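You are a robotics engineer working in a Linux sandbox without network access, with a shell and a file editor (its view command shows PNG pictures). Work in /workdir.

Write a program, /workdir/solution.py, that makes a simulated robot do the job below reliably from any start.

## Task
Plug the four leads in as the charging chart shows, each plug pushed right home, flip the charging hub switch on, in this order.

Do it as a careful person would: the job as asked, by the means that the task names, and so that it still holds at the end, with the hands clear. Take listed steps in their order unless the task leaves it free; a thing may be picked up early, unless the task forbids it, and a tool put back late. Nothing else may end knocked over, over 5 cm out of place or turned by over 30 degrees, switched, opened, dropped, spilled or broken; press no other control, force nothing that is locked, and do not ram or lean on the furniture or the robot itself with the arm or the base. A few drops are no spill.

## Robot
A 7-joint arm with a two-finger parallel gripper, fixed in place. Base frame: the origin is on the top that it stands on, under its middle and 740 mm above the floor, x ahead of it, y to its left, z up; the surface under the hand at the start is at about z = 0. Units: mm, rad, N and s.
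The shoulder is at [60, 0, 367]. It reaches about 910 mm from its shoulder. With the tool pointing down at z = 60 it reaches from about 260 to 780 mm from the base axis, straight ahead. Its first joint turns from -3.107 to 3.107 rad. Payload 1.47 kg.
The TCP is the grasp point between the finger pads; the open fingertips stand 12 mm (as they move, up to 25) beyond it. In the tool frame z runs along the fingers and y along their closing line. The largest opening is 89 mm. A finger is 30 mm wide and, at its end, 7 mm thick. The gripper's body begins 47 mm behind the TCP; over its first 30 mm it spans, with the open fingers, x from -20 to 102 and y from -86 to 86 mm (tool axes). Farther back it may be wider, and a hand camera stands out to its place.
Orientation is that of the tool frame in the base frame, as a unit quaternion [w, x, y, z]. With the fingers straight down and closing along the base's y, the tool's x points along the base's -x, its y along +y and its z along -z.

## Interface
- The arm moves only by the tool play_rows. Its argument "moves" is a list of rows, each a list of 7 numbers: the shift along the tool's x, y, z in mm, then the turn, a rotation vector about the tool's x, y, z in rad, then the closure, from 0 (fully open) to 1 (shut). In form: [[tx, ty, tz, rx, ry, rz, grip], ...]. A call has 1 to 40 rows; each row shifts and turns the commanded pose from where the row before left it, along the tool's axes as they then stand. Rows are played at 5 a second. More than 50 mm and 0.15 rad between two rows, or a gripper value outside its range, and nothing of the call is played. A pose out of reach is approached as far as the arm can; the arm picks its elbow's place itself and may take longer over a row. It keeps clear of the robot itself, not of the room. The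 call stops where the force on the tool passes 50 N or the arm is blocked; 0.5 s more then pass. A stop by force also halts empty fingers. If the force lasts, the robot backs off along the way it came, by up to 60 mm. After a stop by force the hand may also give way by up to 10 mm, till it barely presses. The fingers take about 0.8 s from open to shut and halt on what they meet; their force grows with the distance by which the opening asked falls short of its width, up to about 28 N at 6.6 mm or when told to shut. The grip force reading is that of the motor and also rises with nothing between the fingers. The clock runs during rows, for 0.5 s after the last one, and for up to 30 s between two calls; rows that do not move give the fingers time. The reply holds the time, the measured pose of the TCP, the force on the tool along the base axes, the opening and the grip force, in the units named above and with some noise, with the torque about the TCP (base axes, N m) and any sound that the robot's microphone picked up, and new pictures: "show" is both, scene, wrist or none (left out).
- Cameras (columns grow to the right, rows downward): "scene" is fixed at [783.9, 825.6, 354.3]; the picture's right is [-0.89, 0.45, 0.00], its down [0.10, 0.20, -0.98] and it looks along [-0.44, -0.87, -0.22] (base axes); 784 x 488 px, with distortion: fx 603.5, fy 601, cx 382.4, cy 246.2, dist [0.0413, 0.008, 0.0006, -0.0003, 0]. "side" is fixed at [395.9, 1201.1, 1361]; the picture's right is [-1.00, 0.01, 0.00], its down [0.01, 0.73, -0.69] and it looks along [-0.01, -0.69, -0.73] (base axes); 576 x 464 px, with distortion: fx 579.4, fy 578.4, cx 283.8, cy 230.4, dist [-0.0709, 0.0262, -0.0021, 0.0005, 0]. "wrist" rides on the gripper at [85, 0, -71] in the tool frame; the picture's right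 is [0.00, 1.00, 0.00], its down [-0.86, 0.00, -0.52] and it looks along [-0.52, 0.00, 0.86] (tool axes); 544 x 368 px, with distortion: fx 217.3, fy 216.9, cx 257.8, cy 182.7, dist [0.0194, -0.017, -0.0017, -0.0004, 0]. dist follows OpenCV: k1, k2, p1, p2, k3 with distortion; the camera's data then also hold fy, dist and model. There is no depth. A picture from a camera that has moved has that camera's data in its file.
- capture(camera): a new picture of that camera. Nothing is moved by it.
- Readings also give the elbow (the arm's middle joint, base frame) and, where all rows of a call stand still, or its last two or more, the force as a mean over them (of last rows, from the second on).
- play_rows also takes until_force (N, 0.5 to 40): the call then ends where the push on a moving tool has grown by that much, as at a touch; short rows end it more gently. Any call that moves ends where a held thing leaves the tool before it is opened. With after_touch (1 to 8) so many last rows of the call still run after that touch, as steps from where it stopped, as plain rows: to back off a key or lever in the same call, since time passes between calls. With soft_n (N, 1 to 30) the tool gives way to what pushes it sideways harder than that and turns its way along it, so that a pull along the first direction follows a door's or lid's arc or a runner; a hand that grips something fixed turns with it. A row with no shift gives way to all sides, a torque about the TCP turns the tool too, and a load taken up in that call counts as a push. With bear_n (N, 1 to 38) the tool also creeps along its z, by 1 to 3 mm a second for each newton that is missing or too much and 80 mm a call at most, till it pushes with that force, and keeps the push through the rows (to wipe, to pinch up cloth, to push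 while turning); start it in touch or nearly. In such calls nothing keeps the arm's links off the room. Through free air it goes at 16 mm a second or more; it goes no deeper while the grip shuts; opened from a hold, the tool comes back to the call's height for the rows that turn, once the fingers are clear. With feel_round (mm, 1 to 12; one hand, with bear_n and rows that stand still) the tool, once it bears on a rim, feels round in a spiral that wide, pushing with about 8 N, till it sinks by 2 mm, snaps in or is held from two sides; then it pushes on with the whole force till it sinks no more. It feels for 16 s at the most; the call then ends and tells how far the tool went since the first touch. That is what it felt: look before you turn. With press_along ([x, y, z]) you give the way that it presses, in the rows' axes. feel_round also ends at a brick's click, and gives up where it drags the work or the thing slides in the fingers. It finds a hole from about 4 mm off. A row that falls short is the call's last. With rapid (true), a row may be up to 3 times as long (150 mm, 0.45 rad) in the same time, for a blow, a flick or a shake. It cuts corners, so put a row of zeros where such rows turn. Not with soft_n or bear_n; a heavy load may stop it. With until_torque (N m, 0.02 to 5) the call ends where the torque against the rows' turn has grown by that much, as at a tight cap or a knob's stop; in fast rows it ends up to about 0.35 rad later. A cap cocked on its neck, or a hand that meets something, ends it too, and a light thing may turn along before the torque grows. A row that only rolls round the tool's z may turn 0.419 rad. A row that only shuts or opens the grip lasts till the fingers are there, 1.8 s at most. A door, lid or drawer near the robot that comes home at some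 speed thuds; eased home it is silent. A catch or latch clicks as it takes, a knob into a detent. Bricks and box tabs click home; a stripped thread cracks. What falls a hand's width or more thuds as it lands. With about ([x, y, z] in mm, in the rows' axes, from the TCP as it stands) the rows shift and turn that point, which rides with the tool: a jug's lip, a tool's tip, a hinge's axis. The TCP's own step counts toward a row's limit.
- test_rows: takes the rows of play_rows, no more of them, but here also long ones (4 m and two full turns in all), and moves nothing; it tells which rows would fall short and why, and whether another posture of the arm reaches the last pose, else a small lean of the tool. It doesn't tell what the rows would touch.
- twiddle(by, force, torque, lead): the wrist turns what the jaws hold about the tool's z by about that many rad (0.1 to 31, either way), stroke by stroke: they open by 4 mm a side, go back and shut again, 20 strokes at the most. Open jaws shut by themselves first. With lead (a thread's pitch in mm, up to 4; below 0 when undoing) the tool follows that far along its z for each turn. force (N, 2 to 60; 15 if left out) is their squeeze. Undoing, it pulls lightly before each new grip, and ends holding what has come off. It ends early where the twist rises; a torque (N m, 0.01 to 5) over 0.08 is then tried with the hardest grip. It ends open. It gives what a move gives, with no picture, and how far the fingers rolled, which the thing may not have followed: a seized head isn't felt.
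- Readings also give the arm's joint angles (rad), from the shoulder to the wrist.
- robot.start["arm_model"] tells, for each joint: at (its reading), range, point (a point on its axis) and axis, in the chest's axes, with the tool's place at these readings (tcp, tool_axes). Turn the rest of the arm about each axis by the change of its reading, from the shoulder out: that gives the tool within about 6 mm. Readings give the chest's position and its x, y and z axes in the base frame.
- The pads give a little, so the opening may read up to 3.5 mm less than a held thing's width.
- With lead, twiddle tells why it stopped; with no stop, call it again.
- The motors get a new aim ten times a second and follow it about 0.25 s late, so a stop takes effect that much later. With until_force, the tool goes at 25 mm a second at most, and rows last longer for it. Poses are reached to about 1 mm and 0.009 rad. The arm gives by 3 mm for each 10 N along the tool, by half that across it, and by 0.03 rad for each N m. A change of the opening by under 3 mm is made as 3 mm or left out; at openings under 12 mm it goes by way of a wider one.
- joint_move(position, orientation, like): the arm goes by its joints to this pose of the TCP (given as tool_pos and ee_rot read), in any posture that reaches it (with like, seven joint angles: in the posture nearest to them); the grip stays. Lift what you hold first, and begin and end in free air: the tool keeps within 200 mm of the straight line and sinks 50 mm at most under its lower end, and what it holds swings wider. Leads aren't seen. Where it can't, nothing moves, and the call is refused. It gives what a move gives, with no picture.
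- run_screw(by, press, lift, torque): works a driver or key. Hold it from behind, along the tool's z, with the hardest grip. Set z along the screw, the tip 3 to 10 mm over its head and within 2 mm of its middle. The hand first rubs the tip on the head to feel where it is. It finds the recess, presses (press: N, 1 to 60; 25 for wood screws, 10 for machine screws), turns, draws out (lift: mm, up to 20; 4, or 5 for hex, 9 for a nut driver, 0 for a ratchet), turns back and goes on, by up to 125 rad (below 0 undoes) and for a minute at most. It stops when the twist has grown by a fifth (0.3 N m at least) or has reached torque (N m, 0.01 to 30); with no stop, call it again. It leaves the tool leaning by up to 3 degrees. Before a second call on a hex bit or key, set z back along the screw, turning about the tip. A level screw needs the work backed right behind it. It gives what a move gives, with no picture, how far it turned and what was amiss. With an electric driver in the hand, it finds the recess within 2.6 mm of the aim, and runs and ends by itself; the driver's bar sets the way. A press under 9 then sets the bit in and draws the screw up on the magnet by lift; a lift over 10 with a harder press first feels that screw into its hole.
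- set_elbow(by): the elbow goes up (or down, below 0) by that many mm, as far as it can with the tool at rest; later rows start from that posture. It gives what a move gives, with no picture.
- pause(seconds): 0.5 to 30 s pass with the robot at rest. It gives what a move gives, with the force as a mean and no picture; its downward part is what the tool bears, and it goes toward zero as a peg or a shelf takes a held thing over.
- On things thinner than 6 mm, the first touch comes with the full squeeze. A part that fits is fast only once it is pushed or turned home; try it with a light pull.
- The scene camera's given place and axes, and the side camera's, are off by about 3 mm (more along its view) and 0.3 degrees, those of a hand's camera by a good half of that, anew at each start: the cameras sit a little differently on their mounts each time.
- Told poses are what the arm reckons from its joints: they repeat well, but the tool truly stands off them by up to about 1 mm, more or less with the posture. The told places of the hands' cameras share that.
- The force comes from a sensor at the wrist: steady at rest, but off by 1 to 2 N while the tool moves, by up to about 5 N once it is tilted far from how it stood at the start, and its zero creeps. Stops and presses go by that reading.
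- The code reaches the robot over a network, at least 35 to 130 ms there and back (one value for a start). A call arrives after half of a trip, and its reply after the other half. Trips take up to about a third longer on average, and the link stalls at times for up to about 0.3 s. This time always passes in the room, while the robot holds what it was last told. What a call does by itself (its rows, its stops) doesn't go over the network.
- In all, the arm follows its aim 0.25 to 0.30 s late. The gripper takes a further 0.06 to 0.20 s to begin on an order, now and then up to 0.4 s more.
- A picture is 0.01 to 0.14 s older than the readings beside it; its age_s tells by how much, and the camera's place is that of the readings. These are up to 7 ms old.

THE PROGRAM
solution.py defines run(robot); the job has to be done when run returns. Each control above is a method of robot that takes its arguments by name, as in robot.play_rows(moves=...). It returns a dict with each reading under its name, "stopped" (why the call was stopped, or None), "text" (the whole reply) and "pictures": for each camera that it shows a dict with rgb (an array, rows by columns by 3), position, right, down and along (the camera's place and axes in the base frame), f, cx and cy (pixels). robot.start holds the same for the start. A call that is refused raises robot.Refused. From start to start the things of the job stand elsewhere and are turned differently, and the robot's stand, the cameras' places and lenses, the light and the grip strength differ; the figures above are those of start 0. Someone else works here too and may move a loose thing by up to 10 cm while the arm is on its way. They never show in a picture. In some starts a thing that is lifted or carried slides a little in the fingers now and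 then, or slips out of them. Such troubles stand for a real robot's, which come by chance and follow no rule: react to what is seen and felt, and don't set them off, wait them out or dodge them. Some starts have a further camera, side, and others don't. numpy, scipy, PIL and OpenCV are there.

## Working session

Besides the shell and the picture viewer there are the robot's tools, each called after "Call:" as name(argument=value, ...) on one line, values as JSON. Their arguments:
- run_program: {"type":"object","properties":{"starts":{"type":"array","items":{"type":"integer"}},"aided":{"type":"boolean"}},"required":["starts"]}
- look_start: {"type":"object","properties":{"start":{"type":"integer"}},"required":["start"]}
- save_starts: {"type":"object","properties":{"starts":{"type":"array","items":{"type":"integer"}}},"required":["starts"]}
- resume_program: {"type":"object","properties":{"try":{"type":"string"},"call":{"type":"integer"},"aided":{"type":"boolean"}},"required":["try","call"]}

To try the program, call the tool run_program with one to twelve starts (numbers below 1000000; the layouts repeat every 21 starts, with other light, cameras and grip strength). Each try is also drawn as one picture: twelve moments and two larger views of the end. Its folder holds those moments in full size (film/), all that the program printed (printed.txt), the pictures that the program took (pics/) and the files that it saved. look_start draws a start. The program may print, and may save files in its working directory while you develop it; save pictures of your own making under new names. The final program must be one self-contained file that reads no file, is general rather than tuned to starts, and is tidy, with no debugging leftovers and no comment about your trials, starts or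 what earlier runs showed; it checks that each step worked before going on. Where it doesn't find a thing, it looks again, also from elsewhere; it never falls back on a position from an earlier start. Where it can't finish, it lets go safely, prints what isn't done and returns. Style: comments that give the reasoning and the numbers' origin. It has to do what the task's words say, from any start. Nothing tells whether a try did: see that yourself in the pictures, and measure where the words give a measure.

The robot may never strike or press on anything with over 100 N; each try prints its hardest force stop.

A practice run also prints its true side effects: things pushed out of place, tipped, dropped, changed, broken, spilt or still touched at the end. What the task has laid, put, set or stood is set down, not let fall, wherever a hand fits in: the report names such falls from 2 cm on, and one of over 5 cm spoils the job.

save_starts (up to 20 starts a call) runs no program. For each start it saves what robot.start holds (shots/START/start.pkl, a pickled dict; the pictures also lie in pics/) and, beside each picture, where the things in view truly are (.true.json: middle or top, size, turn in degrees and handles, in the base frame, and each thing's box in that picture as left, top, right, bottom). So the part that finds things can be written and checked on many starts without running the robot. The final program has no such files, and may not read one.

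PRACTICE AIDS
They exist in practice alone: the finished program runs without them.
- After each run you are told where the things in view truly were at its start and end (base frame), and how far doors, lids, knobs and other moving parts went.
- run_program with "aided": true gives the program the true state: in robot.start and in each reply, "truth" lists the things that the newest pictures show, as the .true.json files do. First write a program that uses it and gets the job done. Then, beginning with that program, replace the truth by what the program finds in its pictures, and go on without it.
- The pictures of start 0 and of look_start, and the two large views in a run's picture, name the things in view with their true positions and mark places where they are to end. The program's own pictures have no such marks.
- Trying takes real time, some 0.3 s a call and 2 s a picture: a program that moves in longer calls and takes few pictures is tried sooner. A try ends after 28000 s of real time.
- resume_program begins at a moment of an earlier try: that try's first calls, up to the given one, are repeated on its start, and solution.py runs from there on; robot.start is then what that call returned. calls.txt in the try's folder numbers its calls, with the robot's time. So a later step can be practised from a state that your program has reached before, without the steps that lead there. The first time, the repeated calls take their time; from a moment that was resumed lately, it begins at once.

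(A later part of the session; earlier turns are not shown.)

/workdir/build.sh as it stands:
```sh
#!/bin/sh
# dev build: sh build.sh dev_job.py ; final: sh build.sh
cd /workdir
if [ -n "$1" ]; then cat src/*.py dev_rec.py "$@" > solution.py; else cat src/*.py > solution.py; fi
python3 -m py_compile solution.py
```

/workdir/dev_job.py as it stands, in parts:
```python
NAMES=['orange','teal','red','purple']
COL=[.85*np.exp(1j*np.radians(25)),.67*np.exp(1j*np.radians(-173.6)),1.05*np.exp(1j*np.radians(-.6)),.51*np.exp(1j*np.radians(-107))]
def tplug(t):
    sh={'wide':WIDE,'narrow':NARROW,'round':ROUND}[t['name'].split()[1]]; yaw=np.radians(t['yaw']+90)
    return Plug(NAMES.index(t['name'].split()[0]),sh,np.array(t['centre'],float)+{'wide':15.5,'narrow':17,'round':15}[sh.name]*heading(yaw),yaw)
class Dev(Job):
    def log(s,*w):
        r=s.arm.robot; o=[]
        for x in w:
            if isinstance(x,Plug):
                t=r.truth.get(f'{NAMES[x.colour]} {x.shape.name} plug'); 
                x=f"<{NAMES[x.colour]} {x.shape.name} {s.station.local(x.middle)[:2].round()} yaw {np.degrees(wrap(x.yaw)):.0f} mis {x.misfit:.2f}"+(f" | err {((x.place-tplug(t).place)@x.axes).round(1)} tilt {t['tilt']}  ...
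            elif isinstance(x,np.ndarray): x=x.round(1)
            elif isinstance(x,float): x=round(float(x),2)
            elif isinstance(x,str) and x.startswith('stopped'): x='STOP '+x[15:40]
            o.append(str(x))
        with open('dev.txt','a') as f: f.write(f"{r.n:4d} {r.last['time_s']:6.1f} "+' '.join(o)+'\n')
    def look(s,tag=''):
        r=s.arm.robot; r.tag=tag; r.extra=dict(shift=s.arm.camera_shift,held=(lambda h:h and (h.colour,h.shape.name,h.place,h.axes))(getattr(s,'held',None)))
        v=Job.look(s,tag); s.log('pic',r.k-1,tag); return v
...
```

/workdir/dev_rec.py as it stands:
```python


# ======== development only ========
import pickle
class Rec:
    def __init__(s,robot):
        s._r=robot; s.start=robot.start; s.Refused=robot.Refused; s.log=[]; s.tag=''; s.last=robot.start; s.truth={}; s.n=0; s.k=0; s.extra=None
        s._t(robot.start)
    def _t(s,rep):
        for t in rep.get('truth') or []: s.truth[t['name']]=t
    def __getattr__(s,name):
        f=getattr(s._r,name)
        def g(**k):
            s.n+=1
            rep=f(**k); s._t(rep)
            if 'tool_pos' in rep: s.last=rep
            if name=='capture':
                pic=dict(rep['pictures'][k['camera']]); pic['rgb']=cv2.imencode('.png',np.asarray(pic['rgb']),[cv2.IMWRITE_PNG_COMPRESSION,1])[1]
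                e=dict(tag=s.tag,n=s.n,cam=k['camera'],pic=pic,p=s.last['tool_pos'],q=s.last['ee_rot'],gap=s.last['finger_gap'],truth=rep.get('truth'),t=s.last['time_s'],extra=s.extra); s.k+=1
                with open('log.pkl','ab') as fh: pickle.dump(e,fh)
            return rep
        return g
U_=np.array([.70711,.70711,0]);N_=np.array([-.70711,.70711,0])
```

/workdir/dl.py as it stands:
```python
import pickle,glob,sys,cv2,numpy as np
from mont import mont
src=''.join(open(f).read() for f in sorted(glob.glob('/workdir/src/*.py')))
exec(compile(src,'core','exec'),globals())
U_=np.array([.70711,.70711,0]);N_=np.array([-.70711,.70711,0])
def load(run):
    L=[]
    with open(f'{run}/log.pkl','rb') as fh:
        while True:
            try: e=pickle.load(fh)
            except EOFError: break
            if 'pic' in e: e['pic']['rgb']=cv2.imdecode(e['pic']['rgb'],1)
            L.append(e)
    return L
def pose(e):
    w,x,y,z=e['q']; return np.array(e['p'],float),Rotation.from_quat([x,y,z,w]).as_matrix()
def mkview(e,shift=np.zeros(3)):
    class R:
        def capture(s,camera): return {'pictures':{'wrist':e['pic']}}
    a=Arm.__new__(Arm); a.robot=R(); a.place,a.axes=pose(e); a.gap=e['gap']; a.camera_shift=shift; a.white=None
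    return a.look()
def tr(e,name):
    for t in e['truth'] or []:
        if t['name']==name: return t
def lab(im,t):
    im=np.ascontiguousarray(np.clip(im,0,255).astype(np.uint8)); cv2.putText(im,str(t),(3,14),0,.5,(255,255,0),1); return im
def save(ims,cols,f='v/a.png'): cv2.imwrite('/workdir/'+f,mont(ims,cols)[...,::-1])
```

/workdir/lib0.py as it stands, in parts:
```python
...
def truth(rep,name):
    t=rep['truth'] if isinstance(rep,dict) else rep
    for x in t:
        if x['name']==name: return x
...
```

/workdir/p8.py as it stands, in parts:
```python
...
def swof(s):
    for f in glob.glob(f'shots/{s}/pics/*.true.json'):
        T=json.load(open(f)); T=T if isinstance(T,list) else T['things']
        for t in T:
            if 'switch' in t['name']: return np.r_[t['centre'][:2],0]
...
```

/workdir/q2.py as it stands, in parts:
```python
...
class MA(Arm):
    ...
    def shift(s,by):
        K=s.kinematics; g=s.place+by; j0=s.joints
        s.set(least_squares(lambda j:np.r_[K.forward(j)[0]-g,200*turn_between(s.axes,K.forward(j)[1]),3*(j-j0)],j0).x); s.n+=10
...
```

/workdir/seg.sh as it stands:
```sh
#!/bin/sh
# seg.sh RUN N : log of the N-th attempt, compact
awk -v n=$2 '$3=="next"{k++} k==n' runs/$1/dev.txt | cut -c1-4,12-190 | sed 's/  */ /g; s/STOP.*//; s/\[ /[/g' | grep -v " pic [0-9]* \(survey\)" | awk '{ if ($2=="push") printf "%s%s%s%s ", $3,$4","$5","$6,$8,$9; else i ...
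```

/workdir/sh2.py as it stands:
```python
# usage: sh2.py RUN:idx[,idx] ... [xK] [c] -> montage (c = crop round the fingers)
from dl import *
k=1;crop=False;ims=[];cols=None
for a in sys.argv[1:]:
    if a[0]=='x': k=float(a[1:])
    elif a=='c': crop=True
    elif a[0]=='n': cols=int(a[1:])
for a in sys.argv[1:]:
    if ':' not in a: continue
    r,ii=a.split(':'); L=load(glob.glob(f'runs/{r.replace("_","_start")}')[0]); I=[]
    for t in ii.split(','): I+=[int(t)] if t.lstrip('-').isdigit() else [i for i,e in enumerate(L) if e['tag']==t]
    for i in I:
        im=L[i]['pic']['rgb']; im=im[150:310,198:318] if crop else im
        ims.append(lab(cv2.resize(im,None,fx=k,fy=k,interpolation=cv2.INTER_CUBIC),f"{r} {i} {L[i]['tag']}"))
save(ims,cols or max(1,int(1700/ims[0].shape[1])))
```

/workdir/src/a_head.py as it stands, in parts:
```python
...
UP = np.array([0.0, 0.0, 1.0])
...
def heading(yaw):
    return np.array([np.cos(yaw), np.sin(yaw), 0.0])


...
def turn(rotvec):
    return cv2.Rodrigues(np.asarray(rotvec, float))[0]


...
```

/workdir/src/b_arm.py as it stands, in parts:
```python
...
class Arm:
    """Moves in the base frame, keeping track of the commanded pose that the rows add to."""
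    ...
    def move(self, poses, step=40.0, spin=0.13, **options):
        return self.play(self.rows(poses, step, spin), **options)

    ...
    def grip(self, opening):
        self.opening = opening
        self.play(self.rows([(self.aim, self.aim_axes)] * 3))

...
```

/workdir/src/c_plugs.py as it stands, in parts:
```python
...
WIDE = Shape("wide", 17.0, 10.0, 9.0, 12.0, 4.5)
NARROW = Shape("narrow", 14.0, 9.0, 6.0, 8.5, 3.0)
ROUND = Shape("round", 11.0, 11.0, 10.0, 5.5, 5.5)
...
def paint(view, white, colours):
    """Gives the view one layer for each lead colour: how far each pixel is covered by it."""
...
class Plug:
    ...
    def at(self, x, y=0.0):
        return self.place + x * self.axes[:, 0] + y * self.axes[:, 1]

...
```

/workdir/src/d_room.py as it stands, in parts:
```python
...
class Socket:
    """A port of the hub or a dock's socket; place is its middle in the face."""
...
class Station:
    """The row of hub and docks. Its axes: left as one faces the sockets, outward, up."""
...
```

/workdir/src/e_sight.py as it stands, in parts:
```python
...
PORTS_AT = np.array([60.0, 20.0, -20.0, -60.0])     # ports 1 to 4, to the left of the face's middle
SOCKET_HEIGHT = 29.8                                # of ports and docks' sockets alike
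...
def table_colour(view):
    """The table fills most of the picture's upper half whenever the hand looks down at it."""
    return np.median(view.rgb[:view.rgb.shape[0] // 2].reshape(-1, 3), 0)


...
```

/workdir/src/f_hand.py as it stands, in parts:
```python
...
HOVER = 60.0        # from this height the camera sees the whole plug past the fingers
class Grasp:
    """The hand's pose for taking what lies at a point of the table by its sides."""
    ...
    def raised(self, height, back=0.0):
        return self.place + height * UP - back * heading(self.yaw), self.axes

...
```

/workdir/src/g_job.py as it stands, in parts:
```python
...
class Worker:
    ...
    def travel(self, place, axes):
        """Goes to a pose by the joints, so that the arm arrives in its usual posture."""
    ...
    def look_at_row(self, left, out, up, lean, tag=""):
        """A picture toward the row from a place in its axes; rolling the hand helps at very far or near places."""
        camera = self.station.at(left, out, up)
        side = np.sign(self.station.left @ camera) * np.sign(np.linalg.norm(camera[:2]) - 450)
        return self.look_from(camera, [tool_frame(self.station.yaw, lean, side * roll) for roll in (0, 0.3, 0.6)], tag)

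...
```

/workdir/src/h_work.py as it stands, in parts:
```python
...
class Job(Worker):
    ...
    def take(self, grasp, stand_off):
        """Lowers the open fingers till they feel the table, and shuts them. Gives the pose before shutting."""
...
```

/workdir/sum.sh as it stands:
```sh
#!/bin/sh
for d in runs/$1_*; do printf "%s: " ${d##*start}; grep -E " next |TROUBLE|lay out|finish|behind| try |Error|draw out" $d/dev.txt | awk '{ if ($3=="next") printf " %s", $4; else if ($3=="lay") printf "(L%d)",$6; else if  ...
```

```bash
cd /workdir && sed -i 's/x=x.round(1)/x=str(x.round(2 if np.abs(np.nan_to_num(x)).max()<4 else 1).tolist()).replace(",","")/' dev_job.py && sh build.sh dev_job.py && echo ok
```

```text
ok
```

Call:
run_program(starts=[0,1,5], aided=true)

```text
start 0: the program ran to its end; ended at 731 s after 528 calls; force stops 0; side effects: none; picture: runs/010_start0/film.png
truly, at the start (base frame, mm): teal lead middle [567.0, 221.0, 2.0]; teal wide plug middle [497.0, 111.0, 5.0], turned 157.0 degrees; teal round plug middle [538.0, 94.0, 6.0], turned 157.0 degrees; orange lead middle [209.0, 119.0, 2.0]; orange wide plug middle [327.0, 176.0, 5.0], turned -74.0 degrees; orange narrow plug middle [338.0, 133.0, 5.0], turned -74.0 degrees; purple lead middle [492.0, 293.0, 2.0]; purple wide plug middle [369.0, 250.0, 5.0], turned 119.0 degrees; purple round plug middle [390.0, 211.0, 6.0], turned 119.0 degrees; red lead middle [267.0, -65.0, 2.0]; red wide plug middle [384.0, -8.0, 5.0], turned -74.0 degrees; red narrow plug middle [395.0, -51.0, 5.0], turned -74.0 degrees; charging hub switch middle [522.0, -41.0, 56.0], turned to -0.0 degrees (shut 0.0, open 20.0)
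truly, at the end (base frame, mm): teal lead middle [580.0, 238.0, 13.0]; teal wide plug middle [535.0, 59.0, 30.0], turned -135.0 degrees; teal round plug middle [758.0, 282.0, 30.0], turned -135.0 degrees; orange lead middle [571.0, 142.0, 11.0]; orange wide plug middle [563.0, 88.0, 31.0], turned -136.0 degrees; orange narrow plug middle [679.0, 205.0, 30.0], turned -135.0 degrees; purple lead middle [329.0, 77.0, 10.0]; purple wide plug middle [308.0, 167.0, 9.0], turned -111.0 degrees; purple round plug middle [361.0, -114.0, 29.0], turned -135.0 degrees; red lead middle [340.0, -13.0, 17.0]; red wide plug middle [506.0, 31.0, 30.0], turned -133.0 degrees; red narrow plug middle [283.0, -190.0, 30.0], turned -137.0 degrees; charging hub switch middle [522.0, -41.0, 56.0], turned to -0.0 degrees (shut 0.0, open 20.0); charging chart middle [687.0, -150.0, 133.0], turned -136.0 degrees
truly, parts that move: charging hub switch turns from 0 (shut) to 20 (open) degrees: -0 at the start, -0 to -0 on the way, -0 at the end
False ['port4'] 11

start 1: the program ran to its end; ended at 620 s after 363 calls; force stops 0; side effects: none; picture: runs/010_start1/film.png
truly, at the start (base frame, mm): teal lead middle [715.0, 208.0, 2.0]; teal wide plug middle [594.0, 178.0, 5.0], turned 102.0 degrees; teal round plug middle [603.0, 135.0, 6.0], turned 102.0 degrees; orange lead middle [298.0, 31.0, 2.0]; orange wide plug middle [375.0, 136.0, 5.0], turned -46.0 degrees; orange narrow plug middle [405.0, 103.0, 5.0], turned -46.0 degrees; purple lead middle [618.0, 318.0, 2.0]; purple wide plug middle [520.0, 232.0, 5.0], turned 141.0 degrees; purple round plug middle [553.0, 204.0, 6.0], turned 141.0 degrees; red lead middle [384.0, -110.0, 2.0]; red wide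 plug middle [455.0, -1.0, 5.0], turned -43.0 degrees; red narrow plug middle [486.0, -32.0, 5.0], turned -43.0 degrees; charging hub switch middle [557.0, -76.0, 56.0], turned to -0.0 degrees (shut 0.0, open 20.0); brush head box middle [355.0, -581.0, 55.0], turned -147.0 degrees; charging chart middle [725.0, -148.0, 133.0], turned -135.0 degrees
truly, at the end (base frame, mm): teal lead middle [626.0, 199.0, 12.0]; teal wide plug middle [570.0, 24.0, 30.0], turned -136.0 degrees; teal round plug middle [793.0, 247.0, 30.0], turned -134.0 degrees; orange lead middle [585.0, 135.0, 16.0]; orange wide plug middle [599.0, 52.0, 30.0], turned -135.0 degrees; orange narrow plug middle [714.0, 170.0, 30.0], turned -134.0 degrees; purple lead middle [438.0, -35.0, 13.0]; purple wide plug middle [513.0, -33.0, 30.0], turned -134.0 degrees; purple round plug middle [397.0, -150.0, 30.0], turned -135.0 degrees; red lead middle [446.0, -51.0, 13.0]; red wide plug middle [542.0, -5.0, 30.0], turned -134.0 degrees; red narrow plug middle [507.0, -46.0, 5.0], turned -26.0 degrees; charging hub switch middle [557.0, -76.0, 56.0], turned to -0.0 degrees (shut 0.0, open 20.0); charging chart middle [725.0, -148.0, 133.0], turned -135.0 degrees
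truly, parts that move: charging hub switch turns from 0 (shut) to 20 (open) degrees: -0 at the start, -0 to -0 on the way, -0 at the end
False ['face'] 19

start 5: the program ran to its end; ended at 592 s after 466 calls; force stops 0; side effects: none; picture: runs/010_start5/film.png
truly, at the start (base frame, mm): teal lead middle [535.0, 504.0, 2.0]; teal wide plug middle [489.0, 385.0, 5.0], turned 165.0 degrees; teal round plug middle [530.0, 372.0, 6.0], turned 169.0 degrees; orange lead middle [335.0, 253.0, 7.0]; orange wide plug middle [449.0, 320.0, 5.0], turned -82.0 degrees; orange narrow plug middle [454.0, 276.0, 5.0], turned -82.0 degrees; purple lead middle [457.0, 522.0, 2.0]; purple wide plug middle [366.0, 429.0, 5.0], turned 135.0 degrees; purple round plug middle [396.0, 410.0, 6.0], turned 148.0 degrees; red lead middle [277.0, 182.0, 2.0]; red wide plug middle [357.0, 285.0, 5.0], turned -47.0 degrees; red narrow plug middle [386.0, 252.0, 5.0], turned -47.0 degrees; charging hub switch middle [487.0, 136.0, 56.0], turned to -0.0 degrees (shut 0.0, open 20.0); charging chart middle [723.0, 130.0, 133.0], turned -136.0 degrees
truly, at the end (base frame, mm): teal lead middle [326.0, 266.0, 9.0]; teal wide plug middle [499.0, 236.0, 30.0], turned -134.0 degrees; teal round plug middle [304.0, 360.0, 6.0], turned -49.0 degrees; orange lead middle [485.0, 351.0, 41.0]; orange wide plug middle [527.0, 264.0, 30.0], turned -134.0 degrees; orange narrow plug middle [644.0, 382.0, 30.0], turned -134.0 degrees; purple lead middle [396.0, 185.0, 12.0]; purple wide plug middle [443.0, 180.0, 29.0], turned -134.0 degrees; purple round plug middle [326.0, 63.0, 30.0], turned -136.0 degrees; red lead middle [205.0, 233.0, 5.0]; red wide plug middle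 [268.0, 250.0, 9.0], turned -12.0 degrees; red narrow plug middle [268.0, 353.0, 5.0], turned -41.0 degrees; charging hub switch middle [487.0, 136.0, 56.0], turned to -0.0 degrees (shut 0.0, open 20.0); charging chart middle [723.0, 130.0, 133.0], turned -136.0 degrees
truly, parts that move: charging hub switch turns from 0 (shut) to 20 (open) degrees: -0 at the start, -0 to -0 on the way, -0 at the end
False ['port3', 'tooth', 'face'] 15
```

```bash
cd /workdir && sh sum.sh 010; grep -c refused runs/010_start*/dev.txt; grep refused runs/010_start*/dev.txt | cut -c10-170 | head -12; for n in 1 2 3; do sh seg.sh 010_start1 $n; done
```

```text
0:  night.B+ port4[plug has slipped] port4[plug has slipped] port4(L17) port4[fingers did not close ] face(L4) tooth(L4) port3.+ face.+ baby(d).+ port1(L17) port1..+ port2.+ tooth.+ port4(L17) port4(L17) port4[fingers did not close ] port4[fingers did not close ] | False ['port4'] 11   730.5
1:  night.+ port4.+ tooth.+ port2.+ baby.+ port1.+ face[hand does not fit at t] port3(L17)(d) face[hand does not fit at t] port3(L4)(d) port3(L17) port3.+ face[hand does not fit at t] face[hand does not fit at t] face[hand does not fit at t] face[hand does not fit at t] face[hand does not fit at t] face[hand does not fit at t] | False ['face'] 19   619.5
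5:  night.B+ port4.+ tooth[plug has slipped] port2.+ tooth[plug has slipped] tooth(L11) tooth[plug has slipped] port1.+ baby(L14)[nger landed on somethi] baby(L14)[nger landed on somethi] tooth[plug has slipped] face(L14)(d) baby(d).+ port3(L17) port3(L17) port3[plug is not where it w] port3[plug is not where it w] port3[plug is not where it w] | False ['port3', 'tooth', 'face'] 15   591.4
runs/010_start0/dev.txt:1
runs/010_start1/dev.txt:0
runs/010_start5/dev.txt:1
start0/dev.txt:  12   17.6 refused [306.2 -108.6 108.1] [-2.39 0.69 1.61 3.06 -2.19 0.76 -1.17] [-1.78 0.78 1.96 2.91 -1.54 1.1 -0.98]
start5/dev.txt:  11   16.4 refused [269.1 68.8 108.0] [-1.34 0.72 1.77 3.05 -1.61 1.16 -0.49] [-0.24 0.72 1.18 2.18 -1.3 1.25 -0.65]
| next night {'port1': 19, 'baby': 2, 'port2': 10, 'tooth': -8, 'port3': 7, 'face': -10, 'port4': -46, 'night': -64} | travel 0 1 #6 | top <purple round [134. 155.] yaw -129 mis 0.03 | err [0.3 0.1 -0.5] tilt 90 z [0.0, 11.0]> | litter [0.0 0.0] | travel 0 1 #7 | hover <purple round [135. 156.] yaw -129 mis 0.03 | err [0.2 -0.6 -0.5] tilt 90 z [0.0, 11.0]> | route 84.17 0.0 0 | touch [-0.33 -0.39 0.05] [-0.7 0.1 0.9] | gap 10.8 #8 | ends [0.0 nan] #9 | moved [0.5 nan] 10.8 | route 84.02 0.0 0 #10 | moved [1.75 nan] 10.8 | seen [0.25 0.0 0.0] | try 0 0 35.21 32.0[-0.21,-0.21,-0.1] 31.6[-0.57,2.54,1.1] 30.4[-1.1,5.7,2.7] 29.8[-1.2,7.7,1.8] 28.5[-1.4,9.0,2.3] 28.1[-1.8,11.8,1.6] 27.3[-1.1,14.8,2.3] 26.7[-0.8,18.0,3.6] 22.6[0.1,14.0,0.7]heard:snap | finish night True | travel 0 2 
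| next port4 {'port1': 21, 'baby': 4, 'port2': 9, 'tooth': -8, 'port3': 125, 'face': 21, 'port4': -135} | travel 0 1 #12 | top <purple wide [110. 230.] yaw 92 mis 0.01 | err [0.4 -0.4 0.4] tilt 90 z [0.0, 10.0]> | litter [0.0 0.0] | travel 0 1 #13 | hover <purple wide [110. 230.] yaw 92 mis 0.02 | err [-0.1 -0.3 0.4] tilt 90 z [0.0, 10.0]> | route 222.43 0.0 0 | touch [-0.24 -0.54 -0.73] [0.0 0.1 1.0] | gap 17.3 #14 | ends [0.0 -1.5] #15 | moved [0.25 2.25] 16.9 | route 222.18 0.0 0 #16 | moved [1.5 0.75] 17.3 | seen [0.0 0.0 -0.25] | try 0 0 33.79 31.9[-0.07,-0.07,0.3] 30.9[-0.01,2.4,0.3] 29.7[-1.4,5.2,1.9] 29.0[0.8,6.7,-0.7] 27.6[-1.7,10.4,3.1] 27.2[-0.1,11.4,1.0] 23.5[0.3,9.4,-0.1]heard:snap | finish port4 True | travel 0 1 
| next tooth {'port1': 19, 'baby': 3, 'port2': 9, 'tooth': -8, 'port3': 171, 'face': 151} | travel 0 1 #18 | top <teal round [122. 71.] yaw -168 mis 0.03 | err [0.2 -0.4 -0.2] tilt 90 z [0.0, 11.0]> | litter [0.0 0.0] | travel 0 1 #19 | hover <teal round [121. 71.] yaw -168 mis 0.03 | err [0.7 -0.1 -0.2] tilt 90 z [0.0, 11.0]> | route 122.85 0.25 0 | touch [-0.02 0.86 -0.5] [-0.2 0.0 1.2] | gap 10.8 #20 | ends [0.25 nan] #21 | moved [0.25 nan] 10.8 | route 122.63 0.25 0 #22 | moved [0.75 nan] 10.8 | seen [-0.5 -0.0 -0.25] | try 0 0 34.81 32.4[1.49,-1.34,0.5] 32.9[-0.36,2.05,1.3] 31.2[-3.3,5.2,2.2] 30.3[-0.3,5.8,0.2] 29.8[-0.9,7.5,1.0] 29.2[-2.4,9.7,1.6] 28.6[-1.8,11.2,2.0] 27.9[-0.0,12.7,0.7] 24.7[-0.5,12.5,1.1]heard:snap | finish tooth True | travel 0 2 
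```

View /workdir/runs/010_start1/film.png

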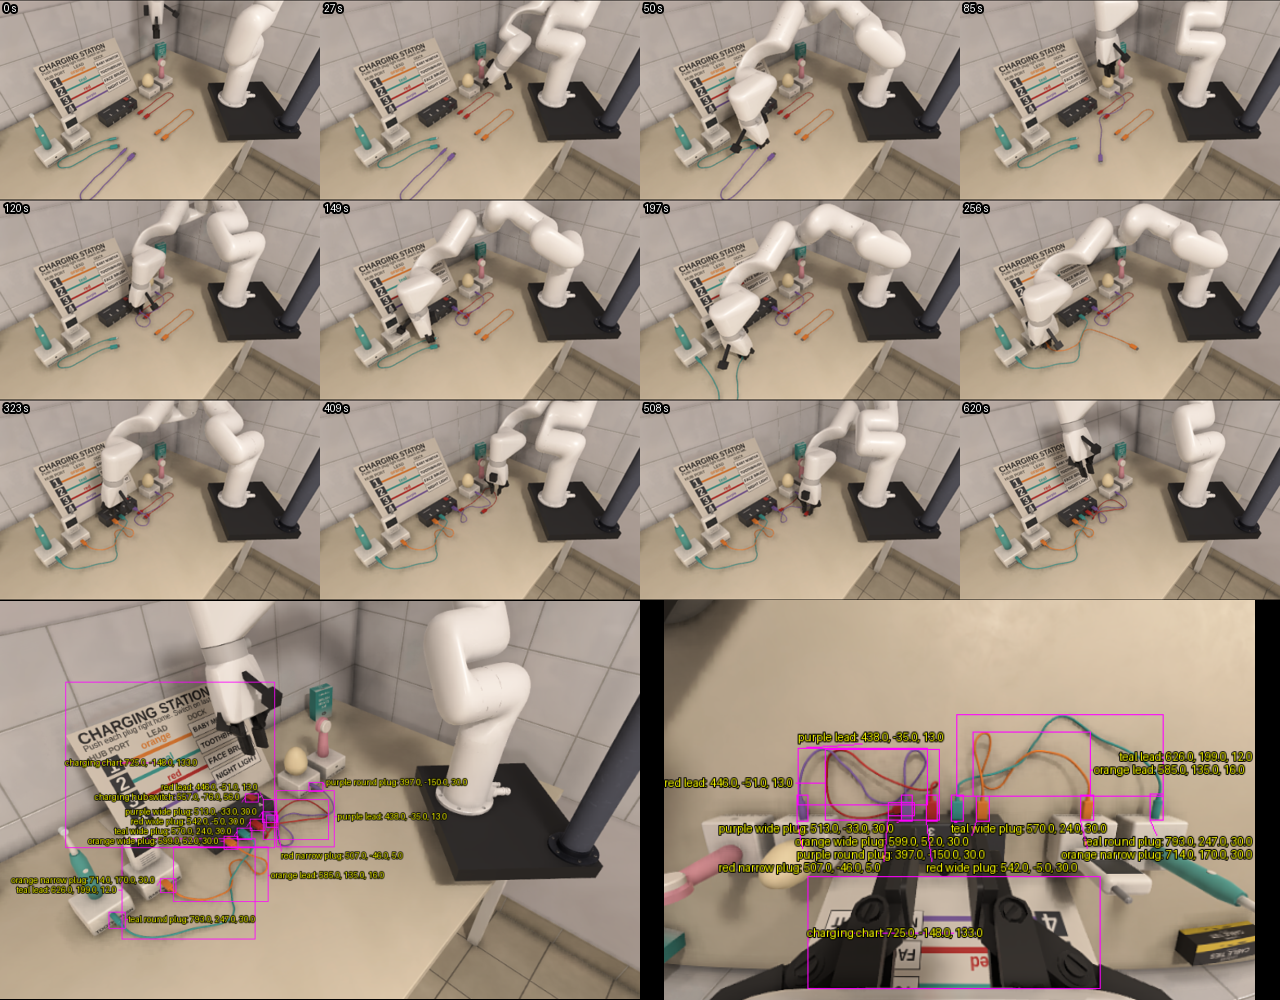

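```bash
cd /workdir && sed -i 's/ | grep -v " pic \[0-9\]\* \\(survey\\)"/ | grep -v " pic [0-9]* \\(survey\\)\\| travel [0-9]\\| next .*{" | sed "s\/ tilt 90\/\/; s\/\\.0\\b\/\/g"/' seg.sh; cat seg.sh | tail -1; for n in 1 2 3 4 5 15 16 17; do echo "-- $n"; sh seg.sh 010_start0 $n; done
```

```text
awk -v n=$2 '$3=="next"{k++} k==n' runs/$1/dev.txt | cut -c1-4,12-190 | sed 's/  */ /g; s/STOP.*//; s/\[ /[/g' | grep -v " pic [0-9]* \(survey\)\| travel [0-9]\| next .*{" | sed "s/ tilt 90//; s/\.0\b//g" | awk '{ if ($2=="push") printf "%s%s%s%s ", $3,$4","$5","$6,$8,$9; else if ($2=="pic") printf "#%s ",$3; else {$1=""; printf "|%s ", $0}}'; echo
-- 1
#6 | top <purple round [24. 224.] yaw -151 mis 0.04 | err [-0.2 1.7 -0.5] z [0, 11]> | litter [0 0] #7 | hover <purple round [24. 224.] yaw -151 mis 0.03 | err [-0.7 1.7 -0.5] z [0, 11]> | route 105.88 0 0 | touch [-0.01 -0.07 -0.15] [-0.4 0.1 1.1] | gap 10.7 #8 | ends [0.25 nan] #9 | moved [0.75 nan] 10.7 | route 105.66 0 0 #10 | moved [1.5 nan] 10.7 | seen [0.25 -0 -1.25] | try 0 0 35.1 33.3[-0.28,-0.71,0.5] 33.3[-1.85,2.26,1.3] 32.1[-0.8,4.5,1] 31.4[-0.9,6.1,-0.2] 30.8[-1.5,10.1,3.8] 29.5[-0.2,10.7,-1.1] 29[-1.9,14.3,3] 28.3[-0.5,16.8,1.4] 27.9[-1.2,18.9,1.8] 27.4[-0.9,21.5,0.7] #11 51.6[0.07,1.2,-0.6] 51.5[0.06,3.75,0.5] 51.1[-1.3,7.6,-0.9] 51[-0,9.6,-0.4] 51[-0.1,13.6,-0.9] 50.8[-2.1,16.8,1.2] 50.7[-0.4,19.8,-0.1] 50.3[-2.2,22.5,1.1] 50.2[-0.4,25.2,-0.8] 48.9[-1.2,25.1,-0.8] 46.6[-3,28.6,2.8]heard:snap | finish night True 
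-- 2
#13 | top <purple wide [24. 291.] yaw 115 mis 0.02 | err [-2.3 -0.2 0.3] z [0, 10]> | litter [0 0] #14 | hover <purple wide [23. 291.] yaw 115 mis 0.02 | err [-3. 0.6 0.3] z [0, 10]> | route 199.8 0 0 | touch [0.31 -0.04 -0.83] [0.2 -0.2 1.2] | gap 16.6 #15 | ends [-0.25 -1.5] #16 | moved [0.25 2.5] 16.6 | route 199.87 0 0 #17 | moved [0.8 8] 17 #18 | TROUBLE the plug has slipped 
-- 3
#20 | top <purple wide [-100. 124.] yaw -45 mis 0.03 | err [0.3 -0.8 -1.9] tilt 87 z [0, 14]> | litter [0.029999999329447746 0.029999999329447746] #21 | hover <purple wide [-100. 124.] yaw -44 mis 0.04 | err [1. -0.5 -1.9] tilt 87 z [0, 14]> | route -0.83 0 0 | touch [-0.06 -0.01 -0.7] [0 0 1] | gap 17.8 #22 | ends [-1 0.5] #23 | moved [0.2 6] 17.8 #24 | TROUBLE the plug has slipped 
-- 4
#26 | top <purple wide [-47. 163.] yaw -72 mis 0.03 | err [0.7 -0.4 -2.9] z [0, 15]> | litter [0.8500000238418579 0.8500000238418579] | lay out 2.84855 17 21 | touch [0.52 -0.12 -0.55] [0.2 -0.1 0.8] | gap 19.2 #27 
-- 5
#29 | top <purple wide [15. 237.] yaw -70 mis 0.02 | err [1.3 1. -3.9] z [0, 19]> | litter [0.8399999737739563 0.029999999329447746] #30 | hover <purple wide [15. 234.] yaw -69 mis 0.06 | err [4. 1.8 -3.9] z [0, 19]> | route 23.87 0 0 | touch [0.24 0.01 -0.6] [0.1 -0.1 1.2] | gap 19.2 #31 | ends [nan 3] | TROUBLE the fingers did not close on the plug as they should 
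-- 15
#78 | top <purple wide [-18. 226.] yaw -58 mis 0.06 | err [1.3 0.6 -3.8] z [0, 19]> | litter [66.9000015258789 49.900001525878906] | lay out 23.132374 17 32 | touch [-0.84 -0.47 -0.55] [0.1 0.2 0.7] | gap 19.2 #79 
-- 16
#81 | top <purple wide [-12. 228.] yaw -28 mis 0.10 | err [0.3 -0.9 -3.7] z [0, 19]> | litter [61 45.29999923706055] | lay out 9.757458 17 32 | touch [-0.33 0.12 -0.47] [0 0.4 0.8] | gap 19.2 #82 
-- 17
#84 | top <purple wide [-66. 252.] yaw -24 mis 0.05 | err [-0.3 -0.9 -3.7] z [0, 19]> | litter [2.559999942779541 2.559999942779541] #85 | hover <purple wide [-65. 250.] yaw -23 mis 0.08 | err [2.4 -0.1 -3.7] z [0, 19]> | route -22.67 0 0 | touch [0.5 0.71 -0.95] [0.2 -0.2 0.8] | gap 19.2 #86 | ends [nan 1.25] | TROUBLE the fingers did not close on the plug as they should 
```

```bash
cd /workdir && python3 sh2.py 010_0:11,15,16,17,18,22,23,31,86 c x1.6 n9 && cp v/a.png v/b.png && python3 sh2.py 010_0:18,20,26,29,78,87 n3 && python3 - <<'E'
import cv2,numpy as np
a=cv2.imread('/workdir/v/a.png');b=cv2.imread('/workdir/v/b.png');w=max(a.shape[1],b.shape[1])
p=lambda i:np.pad(i,((0,0),(0,w-i.shape[1]),(0,0)))
cv2.imwrite('/workdir/v/a.png',np.vstack([p(b),p(a)]))
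E
```

```text
(no output)
```

View /workdir/v/a.png

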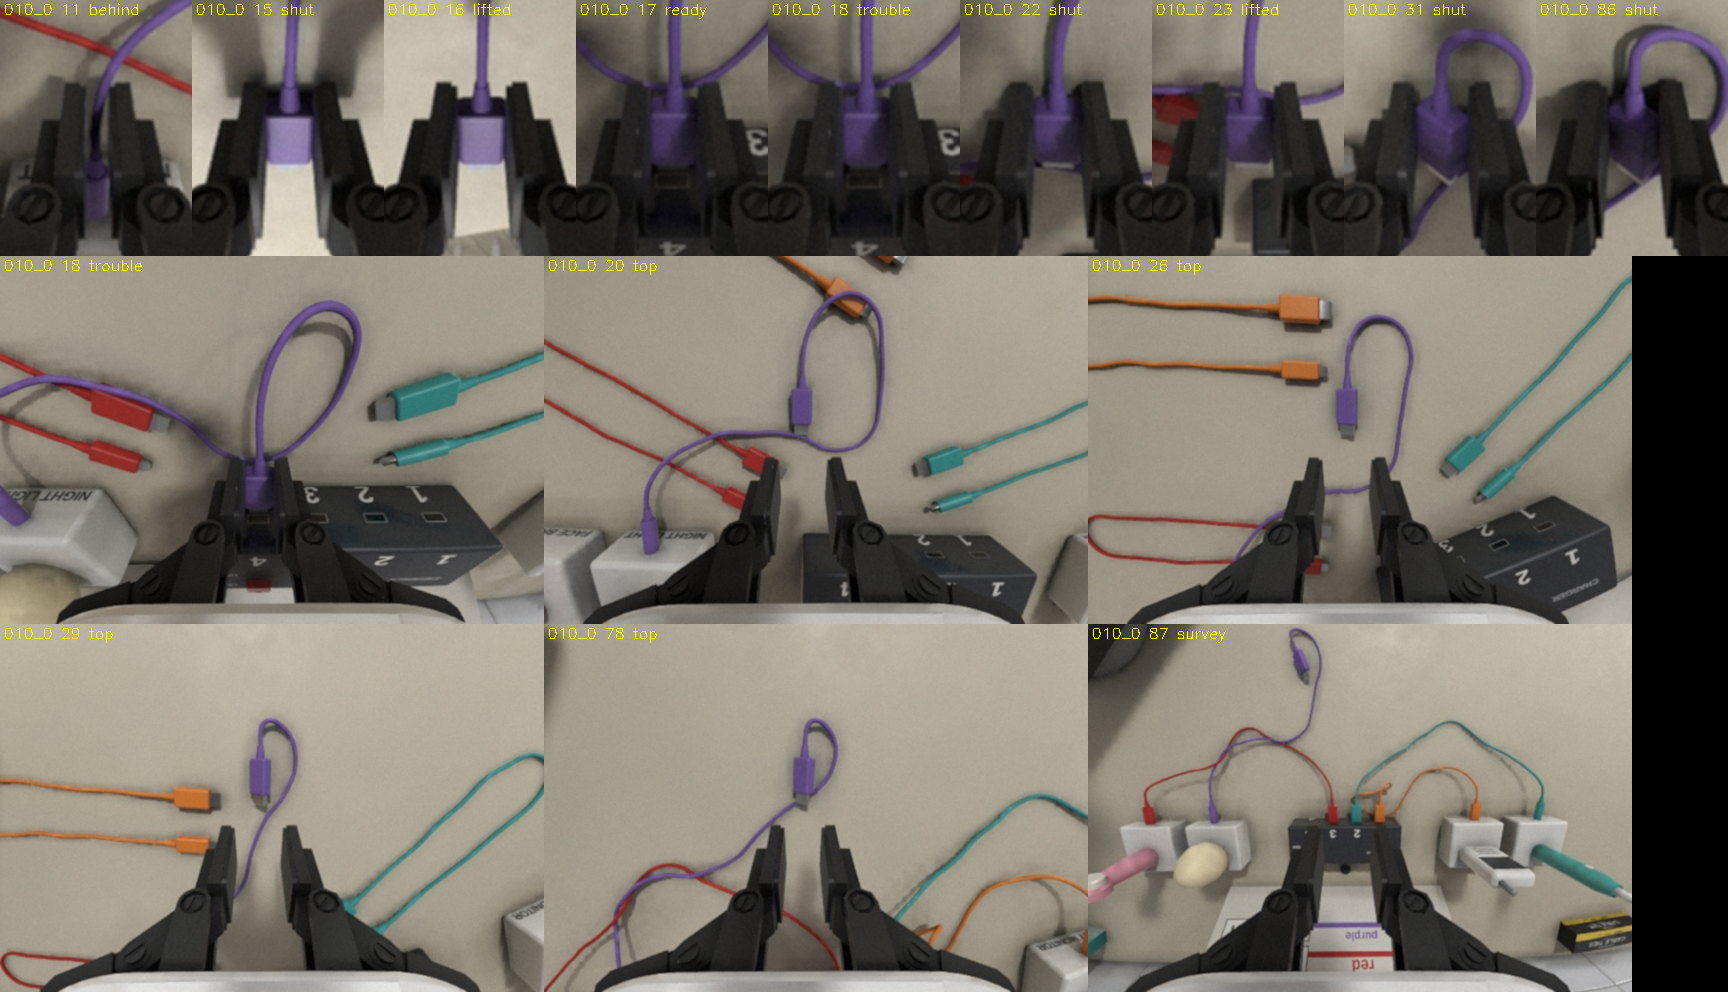

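```bash
cd /workdir && sed -i 's/str(x.round(2 if/str(x.astype(float).round(2 if/' dev_job.py; for n in 3 5 7 9 12 14 15 16; do echo "-- $n"; sh seg.sh 010_start5 $n | cut -c1-620; done
```

```text
-- 3
#19 | top <teal round [137. 83.] yaw -90 mis 0.03 | err [-0.6 -0.1 -0.5] z [0, 11]> | litter [0 0] #20 | hover <teal round [136. 83.] yaw -90 mis 0.03 | err [0.2 -0.6 -0.5] z [0, 11]> | route 45.23 0.45 0 | touch [-0.16 -0.3 -0.65] [-0.2 -0.2 0.8] | gap 10.8 #21 | ends [0.5 -6.8] #22 | moved [1 8.2] 10.8 #23 | TROUBLE the plug has slipped 
-- 5
#31 | top <teal round [144. 113.] yaw -17 mis 0.03 | err [0.7 -0.2 -0.5] z [0, 11]> | litter [0 0] #32 | hover <teal round [144. 113.] yaw -17 mis 0.03 | err [0.9 -0.3 -0.5] z [0, 11]> | route -27.86 0.45 0 | touch [0.71 0.47 -0.6] [-0.1 0 0.2] | gap 10.8 #33 | ends [-2 -8.8] #34 | moved [0 8.5] 10.8 #35 | TROUBLE the plug has slipped 
-- 7
#40 | top <teal round [98. 281.] yaw 45 mis 0.02 | err [0.7 0.2 0.5] z [-1, 12]> | litter [0 0] #41 | hover <teal round [99. 280.] yaw 45 mis 0.02 | err [1.4 -0.5 0.5] z [-1, 12]> | route -89.68 0.45 0 | touch [0.4 -0.21 -0.8] [-0.2 -0.5 0.5] | gap 10.8 #42 | ends [-0.2 -8.2] #43 | moved [0.2 9.8] 10.8 #44 | TROUBLE the plug has slipped 
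-- 9
#52 | top <orange narrow [19. 75.] yaw 9 mis 0.05 | err [0.4 0. -0.5] z [0, 9]> | litter [131.5 109.5] | lay out 111.557175 14 21 | touch [1 0.5 7.6] [0.1 -0.4 1.2] | TROUBLE a finger landed on something 
-- 12
#62 | top <red narrow [-47. 106.] yaw 43 mis 0.02 | err [-0.6 -1.1 -0.5] z [0, 9]> | litter [76.19999694824219 65.30000305175781] | lay out 11.648077 14 32 | touch [-0.09 -0.57 -0.55] [0.1 -0.3 0.7] | gap 14 | draw out #63 
-- 14
#71 | top <red wide [-63. 149.] yaw 32 mis 0.02 | err [0. -0.8 0. ] z [0, 10]> | litter [51.70000076293945 23.600000381469727] | lay out 8.720696 17 32 | touch [0.12 -0.52 -0.65] [0.5 0.1 0.3] | gap 16.8 #72 
-- 15
#74 | top <red wide [-162. 94.] yaw 17 mis 0.03 | err [1. -0.6 -7. ] tilt 66 z [-4, 27]> | litter [19.299999237060547 1.899999976158142] #75 | hover <red wide [-160. 93.] yaw 20 mis 0.13 | err [4.2 -0.3 -7. ] tilt 66 z [-4, 27]> | lay out 4.4335027 17 21 | touch [0.08 -0.03 -0.45] [0.5 -0.1 0.6] | gap 17.2 #76 
-- 16
#78 | top <red wide [-60. 263.] yaw 45 mis 0.13 | err [75. 64.5 -4. ] z [0, 19]> #79 | TROUBLE the plug is not where it was seen 
```

```bash
cd /workdir && cat > sh3.py <<'E'
# sh3.py RUN:idx,.. colour [c] : pictures beside the colour layer
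from p8 import *
r,ii=sys.argv[1].split(':'); L=load(glob.glob(f'runs/{r.replace("_","_start")}')[0]); c=int(sys.argv[2]); crop='c' in sys.argv; w=table_colour(mkview(L[0])); A=[];B=[]
for i in map(int,ii.split(',')):
    v=mkview(L[i],pose(L[i])[1].T@pose(L[i])[1]@L[i]['extra']['shift']); paint(v,w,COL)
    for im,O in ((v.rgb,A),(np.dstack([v.layers[c]*255]*3),B)):
        if crop: im=cv2.resize(im[170:290,218:298],None,fx=2.5,fy=2.5,interpolation=cv2.INTER_CUBIC)
        O.append(lab(im,i))
save(A+B,len(A))
E
python3 sh3.py 010_5:21,22,33,34,42,43 1 c && cp v/a.png v/b.png && python3 sh3.py 010_5:52,74,79 2 && cp v/a.png v/c.png && python3 sh3.py 010_1:5 3 && python3 - <<'E'
import cv2,numpy as np
a=cv2.imread('/workdir/v/a.png');b=cv2.imread('/workdir/v/b.png');c=cv2.imread('/workdir/v/c.png')[:368]
top=np.hstack([np.pad(b,((0,a.shape[0]-b.shape[0]),(0,0),(0,0))),a]); w=top.shape[1]
cv2.imwrite('/workdir/v/a.png',np.vstack([top,np.pad(c,((0,0),(0,w-c.shape[1]),(0,0)))]))
E
```

```text
(no output)
```

View /workdir/v/a.png

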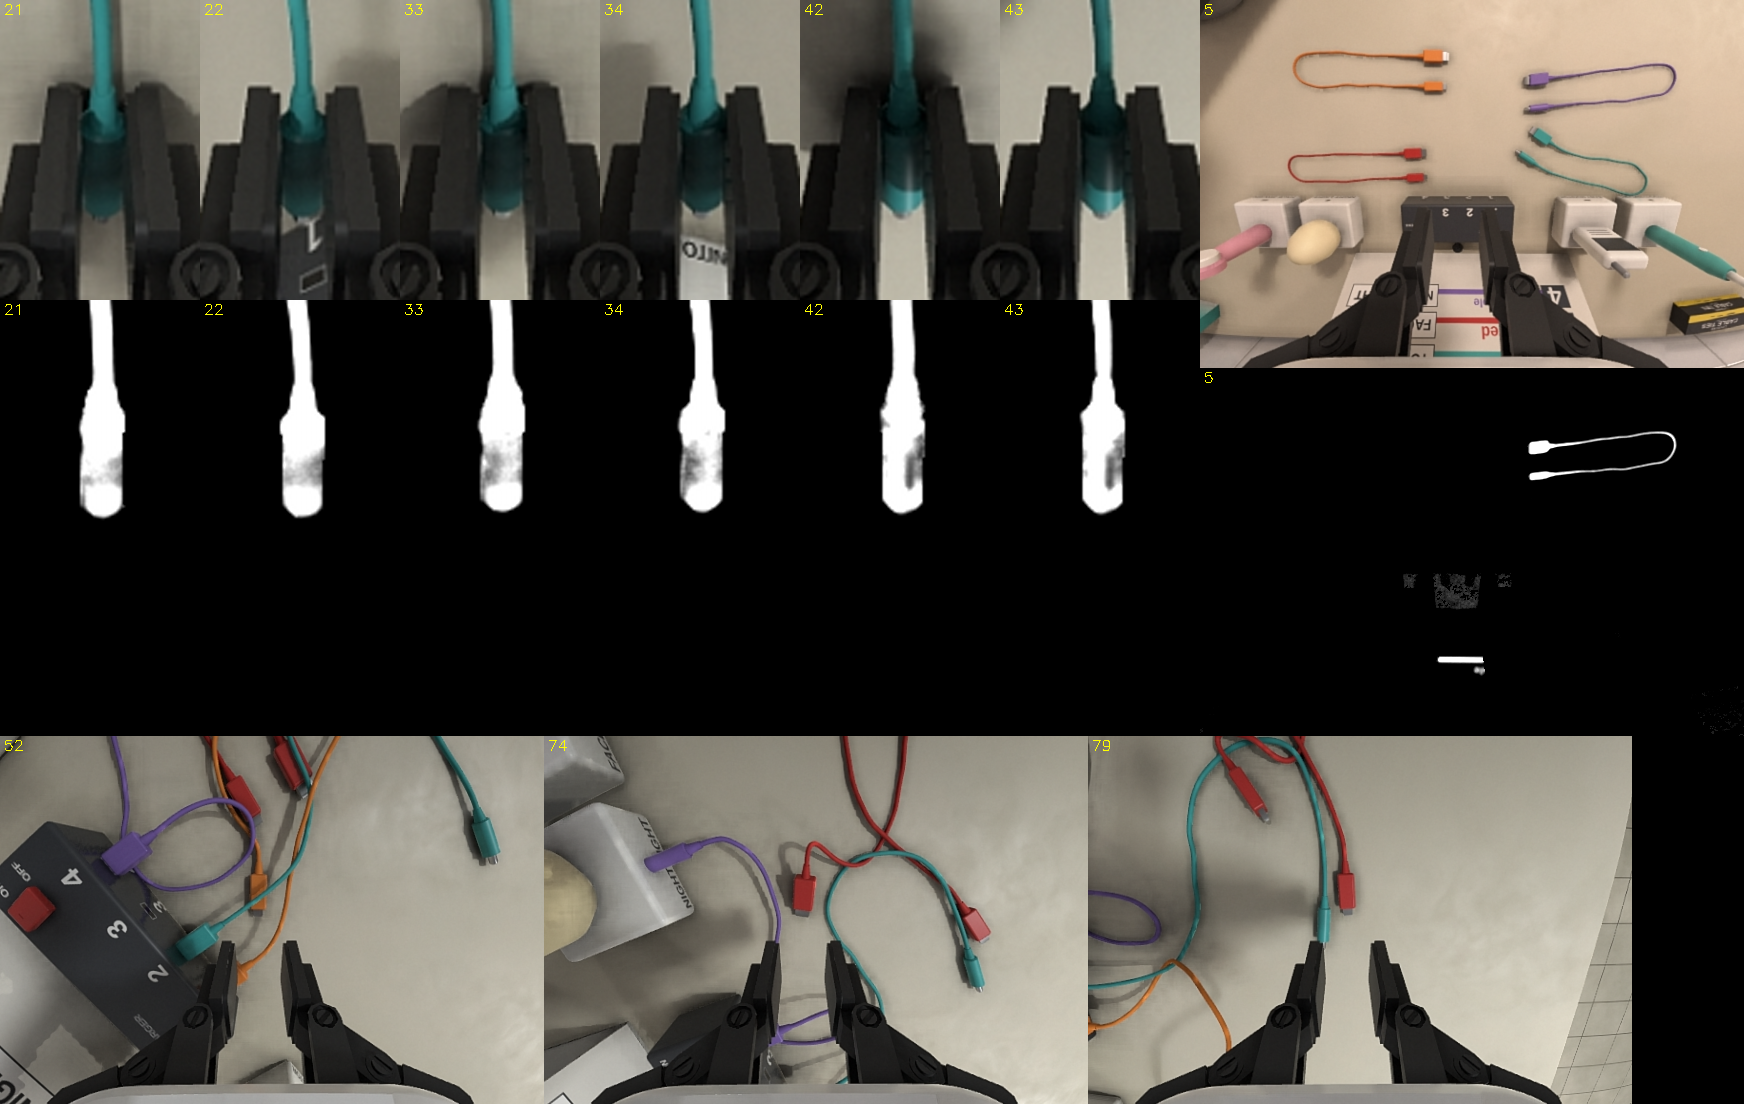

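```bash
cd /workdir
cat > mkres.py <<'E'
# mkres.py RUNDIR -> dev_res.py : constants for resuming in the middle of a try
from p8 import *
r=sys.argv[1]; s=int(r.split('start')[1]); d=pickle.load(open(f'shots/{s%21}/start.pkl','rb')); L=load('runs/'+r)
open('dev_res.py','w').write(f'''
RES=dict(model={dict(d['arm_model'])!r},chest={list(d['chest position'])!r},shift={L[0]['extra']['shift'].tolist()},white={table_colour(mkview(L[0])).tolist()},switch={swof(s%21).tolist()})
def resumed(robot):
    r=Rec(robot); st=dict(robot.start); st.setdefault('arm_model',RES['model']); st.setdefault('chest position',RES['chest']); r.start=st
    j=Dev.__new__(Dev); j.arm=Arm(r); a=j.arm; a.camera_shift=np.array(RES['shift']); j.white=np.array(RES['white'],np.float32); j.colours=COL; j.touches=[0.0]
    a.opening=a.gap if st['grip_force']<10 else 0.0
    T=j.station=Station(np.array(RES['switch'])+60*U_+46*N_,-np.pi/4)
    T.ports=[Socket(f'port{{k+1}}',WIDE,T.at(l,0,SOCKET_HEIGHT)) for k,l in enumerate(PORTS_AT)]
    T.docks=[Socket(n,sh,T.at(l,0,SOCKET_HEIGHT)) for n,sh,l in (('baby',NARROW,224.5),('tooth',ROUND,335),('face',NARROW,-335),('night',ROUND,-225))]
    for k,s in enumerate(T.sockets): s.colour=k%4
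    j.look_at_row(0,120,390,-.3,'resume')
    for s in T.sockets:
        t=r.truth.get(f'{{NAMES[s.colour]}} {{s.shape.name}} plug'); s.filled=s.home=bool(t and np.linalg.norm(tplug(t).place-s.place)<4)
    return j
''')
E
python3 mkres.py 010_start0; grep -n "pic 83\|pic 87" runs/010_start0/dev.txt; cat > x1.py <<'E'

def run(robot):
    j=resumed(robot); a=j.arm; r=a.robot; s=j.station.ports[3]
    def state(tag):
        t=r.truth['purple wide plug']; j.log(tag,t['centre'],t['yaw'],t['tilt'],t['foot_top_z'],'gap',a.gap); return tplug(t)
    p=state('first')
    for roll in (0.6,-0.6,-0.6,-0.6):
        g=Grasp(p.at(-17),p.yaw,19,5,0.0,0.0); a.opening=g.opening
        j.travel(*g.raised(HOVER)); j.take(g,7); j.look('shut'); state('shut')
        a.shift(15*UP); axis=np.r_[g.point[:2],24.0]; R=turn(roll*heading(p.yaw))
        a.move([(axis+R@(a.aim-axis),R@a.aim_axes)]); j.look('rolled'); state(f'rolled {roll}')
        a.shift(-30*UP,until_force=2.5); a.shift(.7*UP); j.look('down'); state('down'); a.grip(27); a.shift(-30*a.axes[:,2]); a.shift(30*UP); j.look('free'); p=state('free')
E
sh build.sh dev_job.py dev_res.py x1.py
```

```text
388: 494  695.7 pic 83 survey
404: 511  713.2 pic 87 survey
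```

Call:
resume_program(try="010_start0", call=511, aided=true)

```text
start 0: the program crashed; ended at 720 s after 9 calls; force stops 0; side effects: none; picture: runs/011_start0/film.png
truly, at the start (base frame, mm): teal lead middle [567.0, 221.0, 2.0]; teal wide plug middle [497.0, 111.0, 5.0], turned 157.0 degrees; teal round plug middle [538.0, 94.0, 6.0], turned 157.0 degrees; orange lead middle [209.0, 119.0, 2.0]; orange wide plug middle [327.0, 176.0, 5.0], turned -74.0 degrees; orange narrow plug middle [338.0, 133.0, 5.0], turned -74.0 degrees; purple lead middle [492.0, 293.0, 2.0]; purple wide plug middle [369.0, 250.0, 5.0], turned 119.0 degrees; purple round plug middle [390.0, 211.0, 6.0], turned 119.0 degrees; red lead middle [267.0, -65.0, 2.0]; red wide plug middle [384.0, -8.0, 5.0], turned -74.0 degrees; red narrow plug middle [395.0, -51.0, 5.0], turned -74.0 degrees; charging hub switch middle [522.0, -41.0, 56.0], turned to -0.0 degrees (shut 0.0, open 20.0)
truly, at the end (base frame, mm): teal lead middle [526.0, 181.0, 8.0]; teal wide plug middle [535.0, 59.0, 30.0], turned -135.0 degrees; teal round plug middle [449.0, 148.0, 7.0], turned 83.0 degrees; orange lead middle [513.0, 186.0, 9.0]; orange wide plug middle [366.0, 284.0, 5.0], turned 33.0 degrees; orange narrow plug middle [679.0, 205.0, 30.0], turned -134.0 degrees; purple lead middle [390.0, 70.0, 12.0]; purple wide plug middle [421.0, 138.0, 10.0], turned -113.0 degrees; purple round plug middle [360.0, -111.0, 30.0], turned -136.0 degrees; red lead middle [392.0, 46.0, 9.0]; red wide plug middle [506.0, 31.0, 30.0], turned -133.0 degrees; red narrow plug middle [479.0, 125.0, 7.0], turned -42.0 degrees; charging hub switch middle [522.0, -41.0, 56.0], turned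 to -0.0 degrees (shut 0.0, open 20.0); charging chart middle [687.0, -150.0, 133.0], turned -136.0 degrees
truly, parts that move: charging hub switch turns from 0 (shut) to 20 (open) degrees: -0 at the start, -0 to -0 on the way, -0 at the end
Traceback (most recent call last):
  File "solution.py", line 1553, in run
    j.travel(*g.raised(HOVER)); j.take(g,7); j.look('shut'); state('shut')
                                ~~~~~~^^^^^
  File "solution.py", line 1116, in take
    raise Trouble("a finger landed on something")
<run_path>.Trouble: a finger landed on something
```

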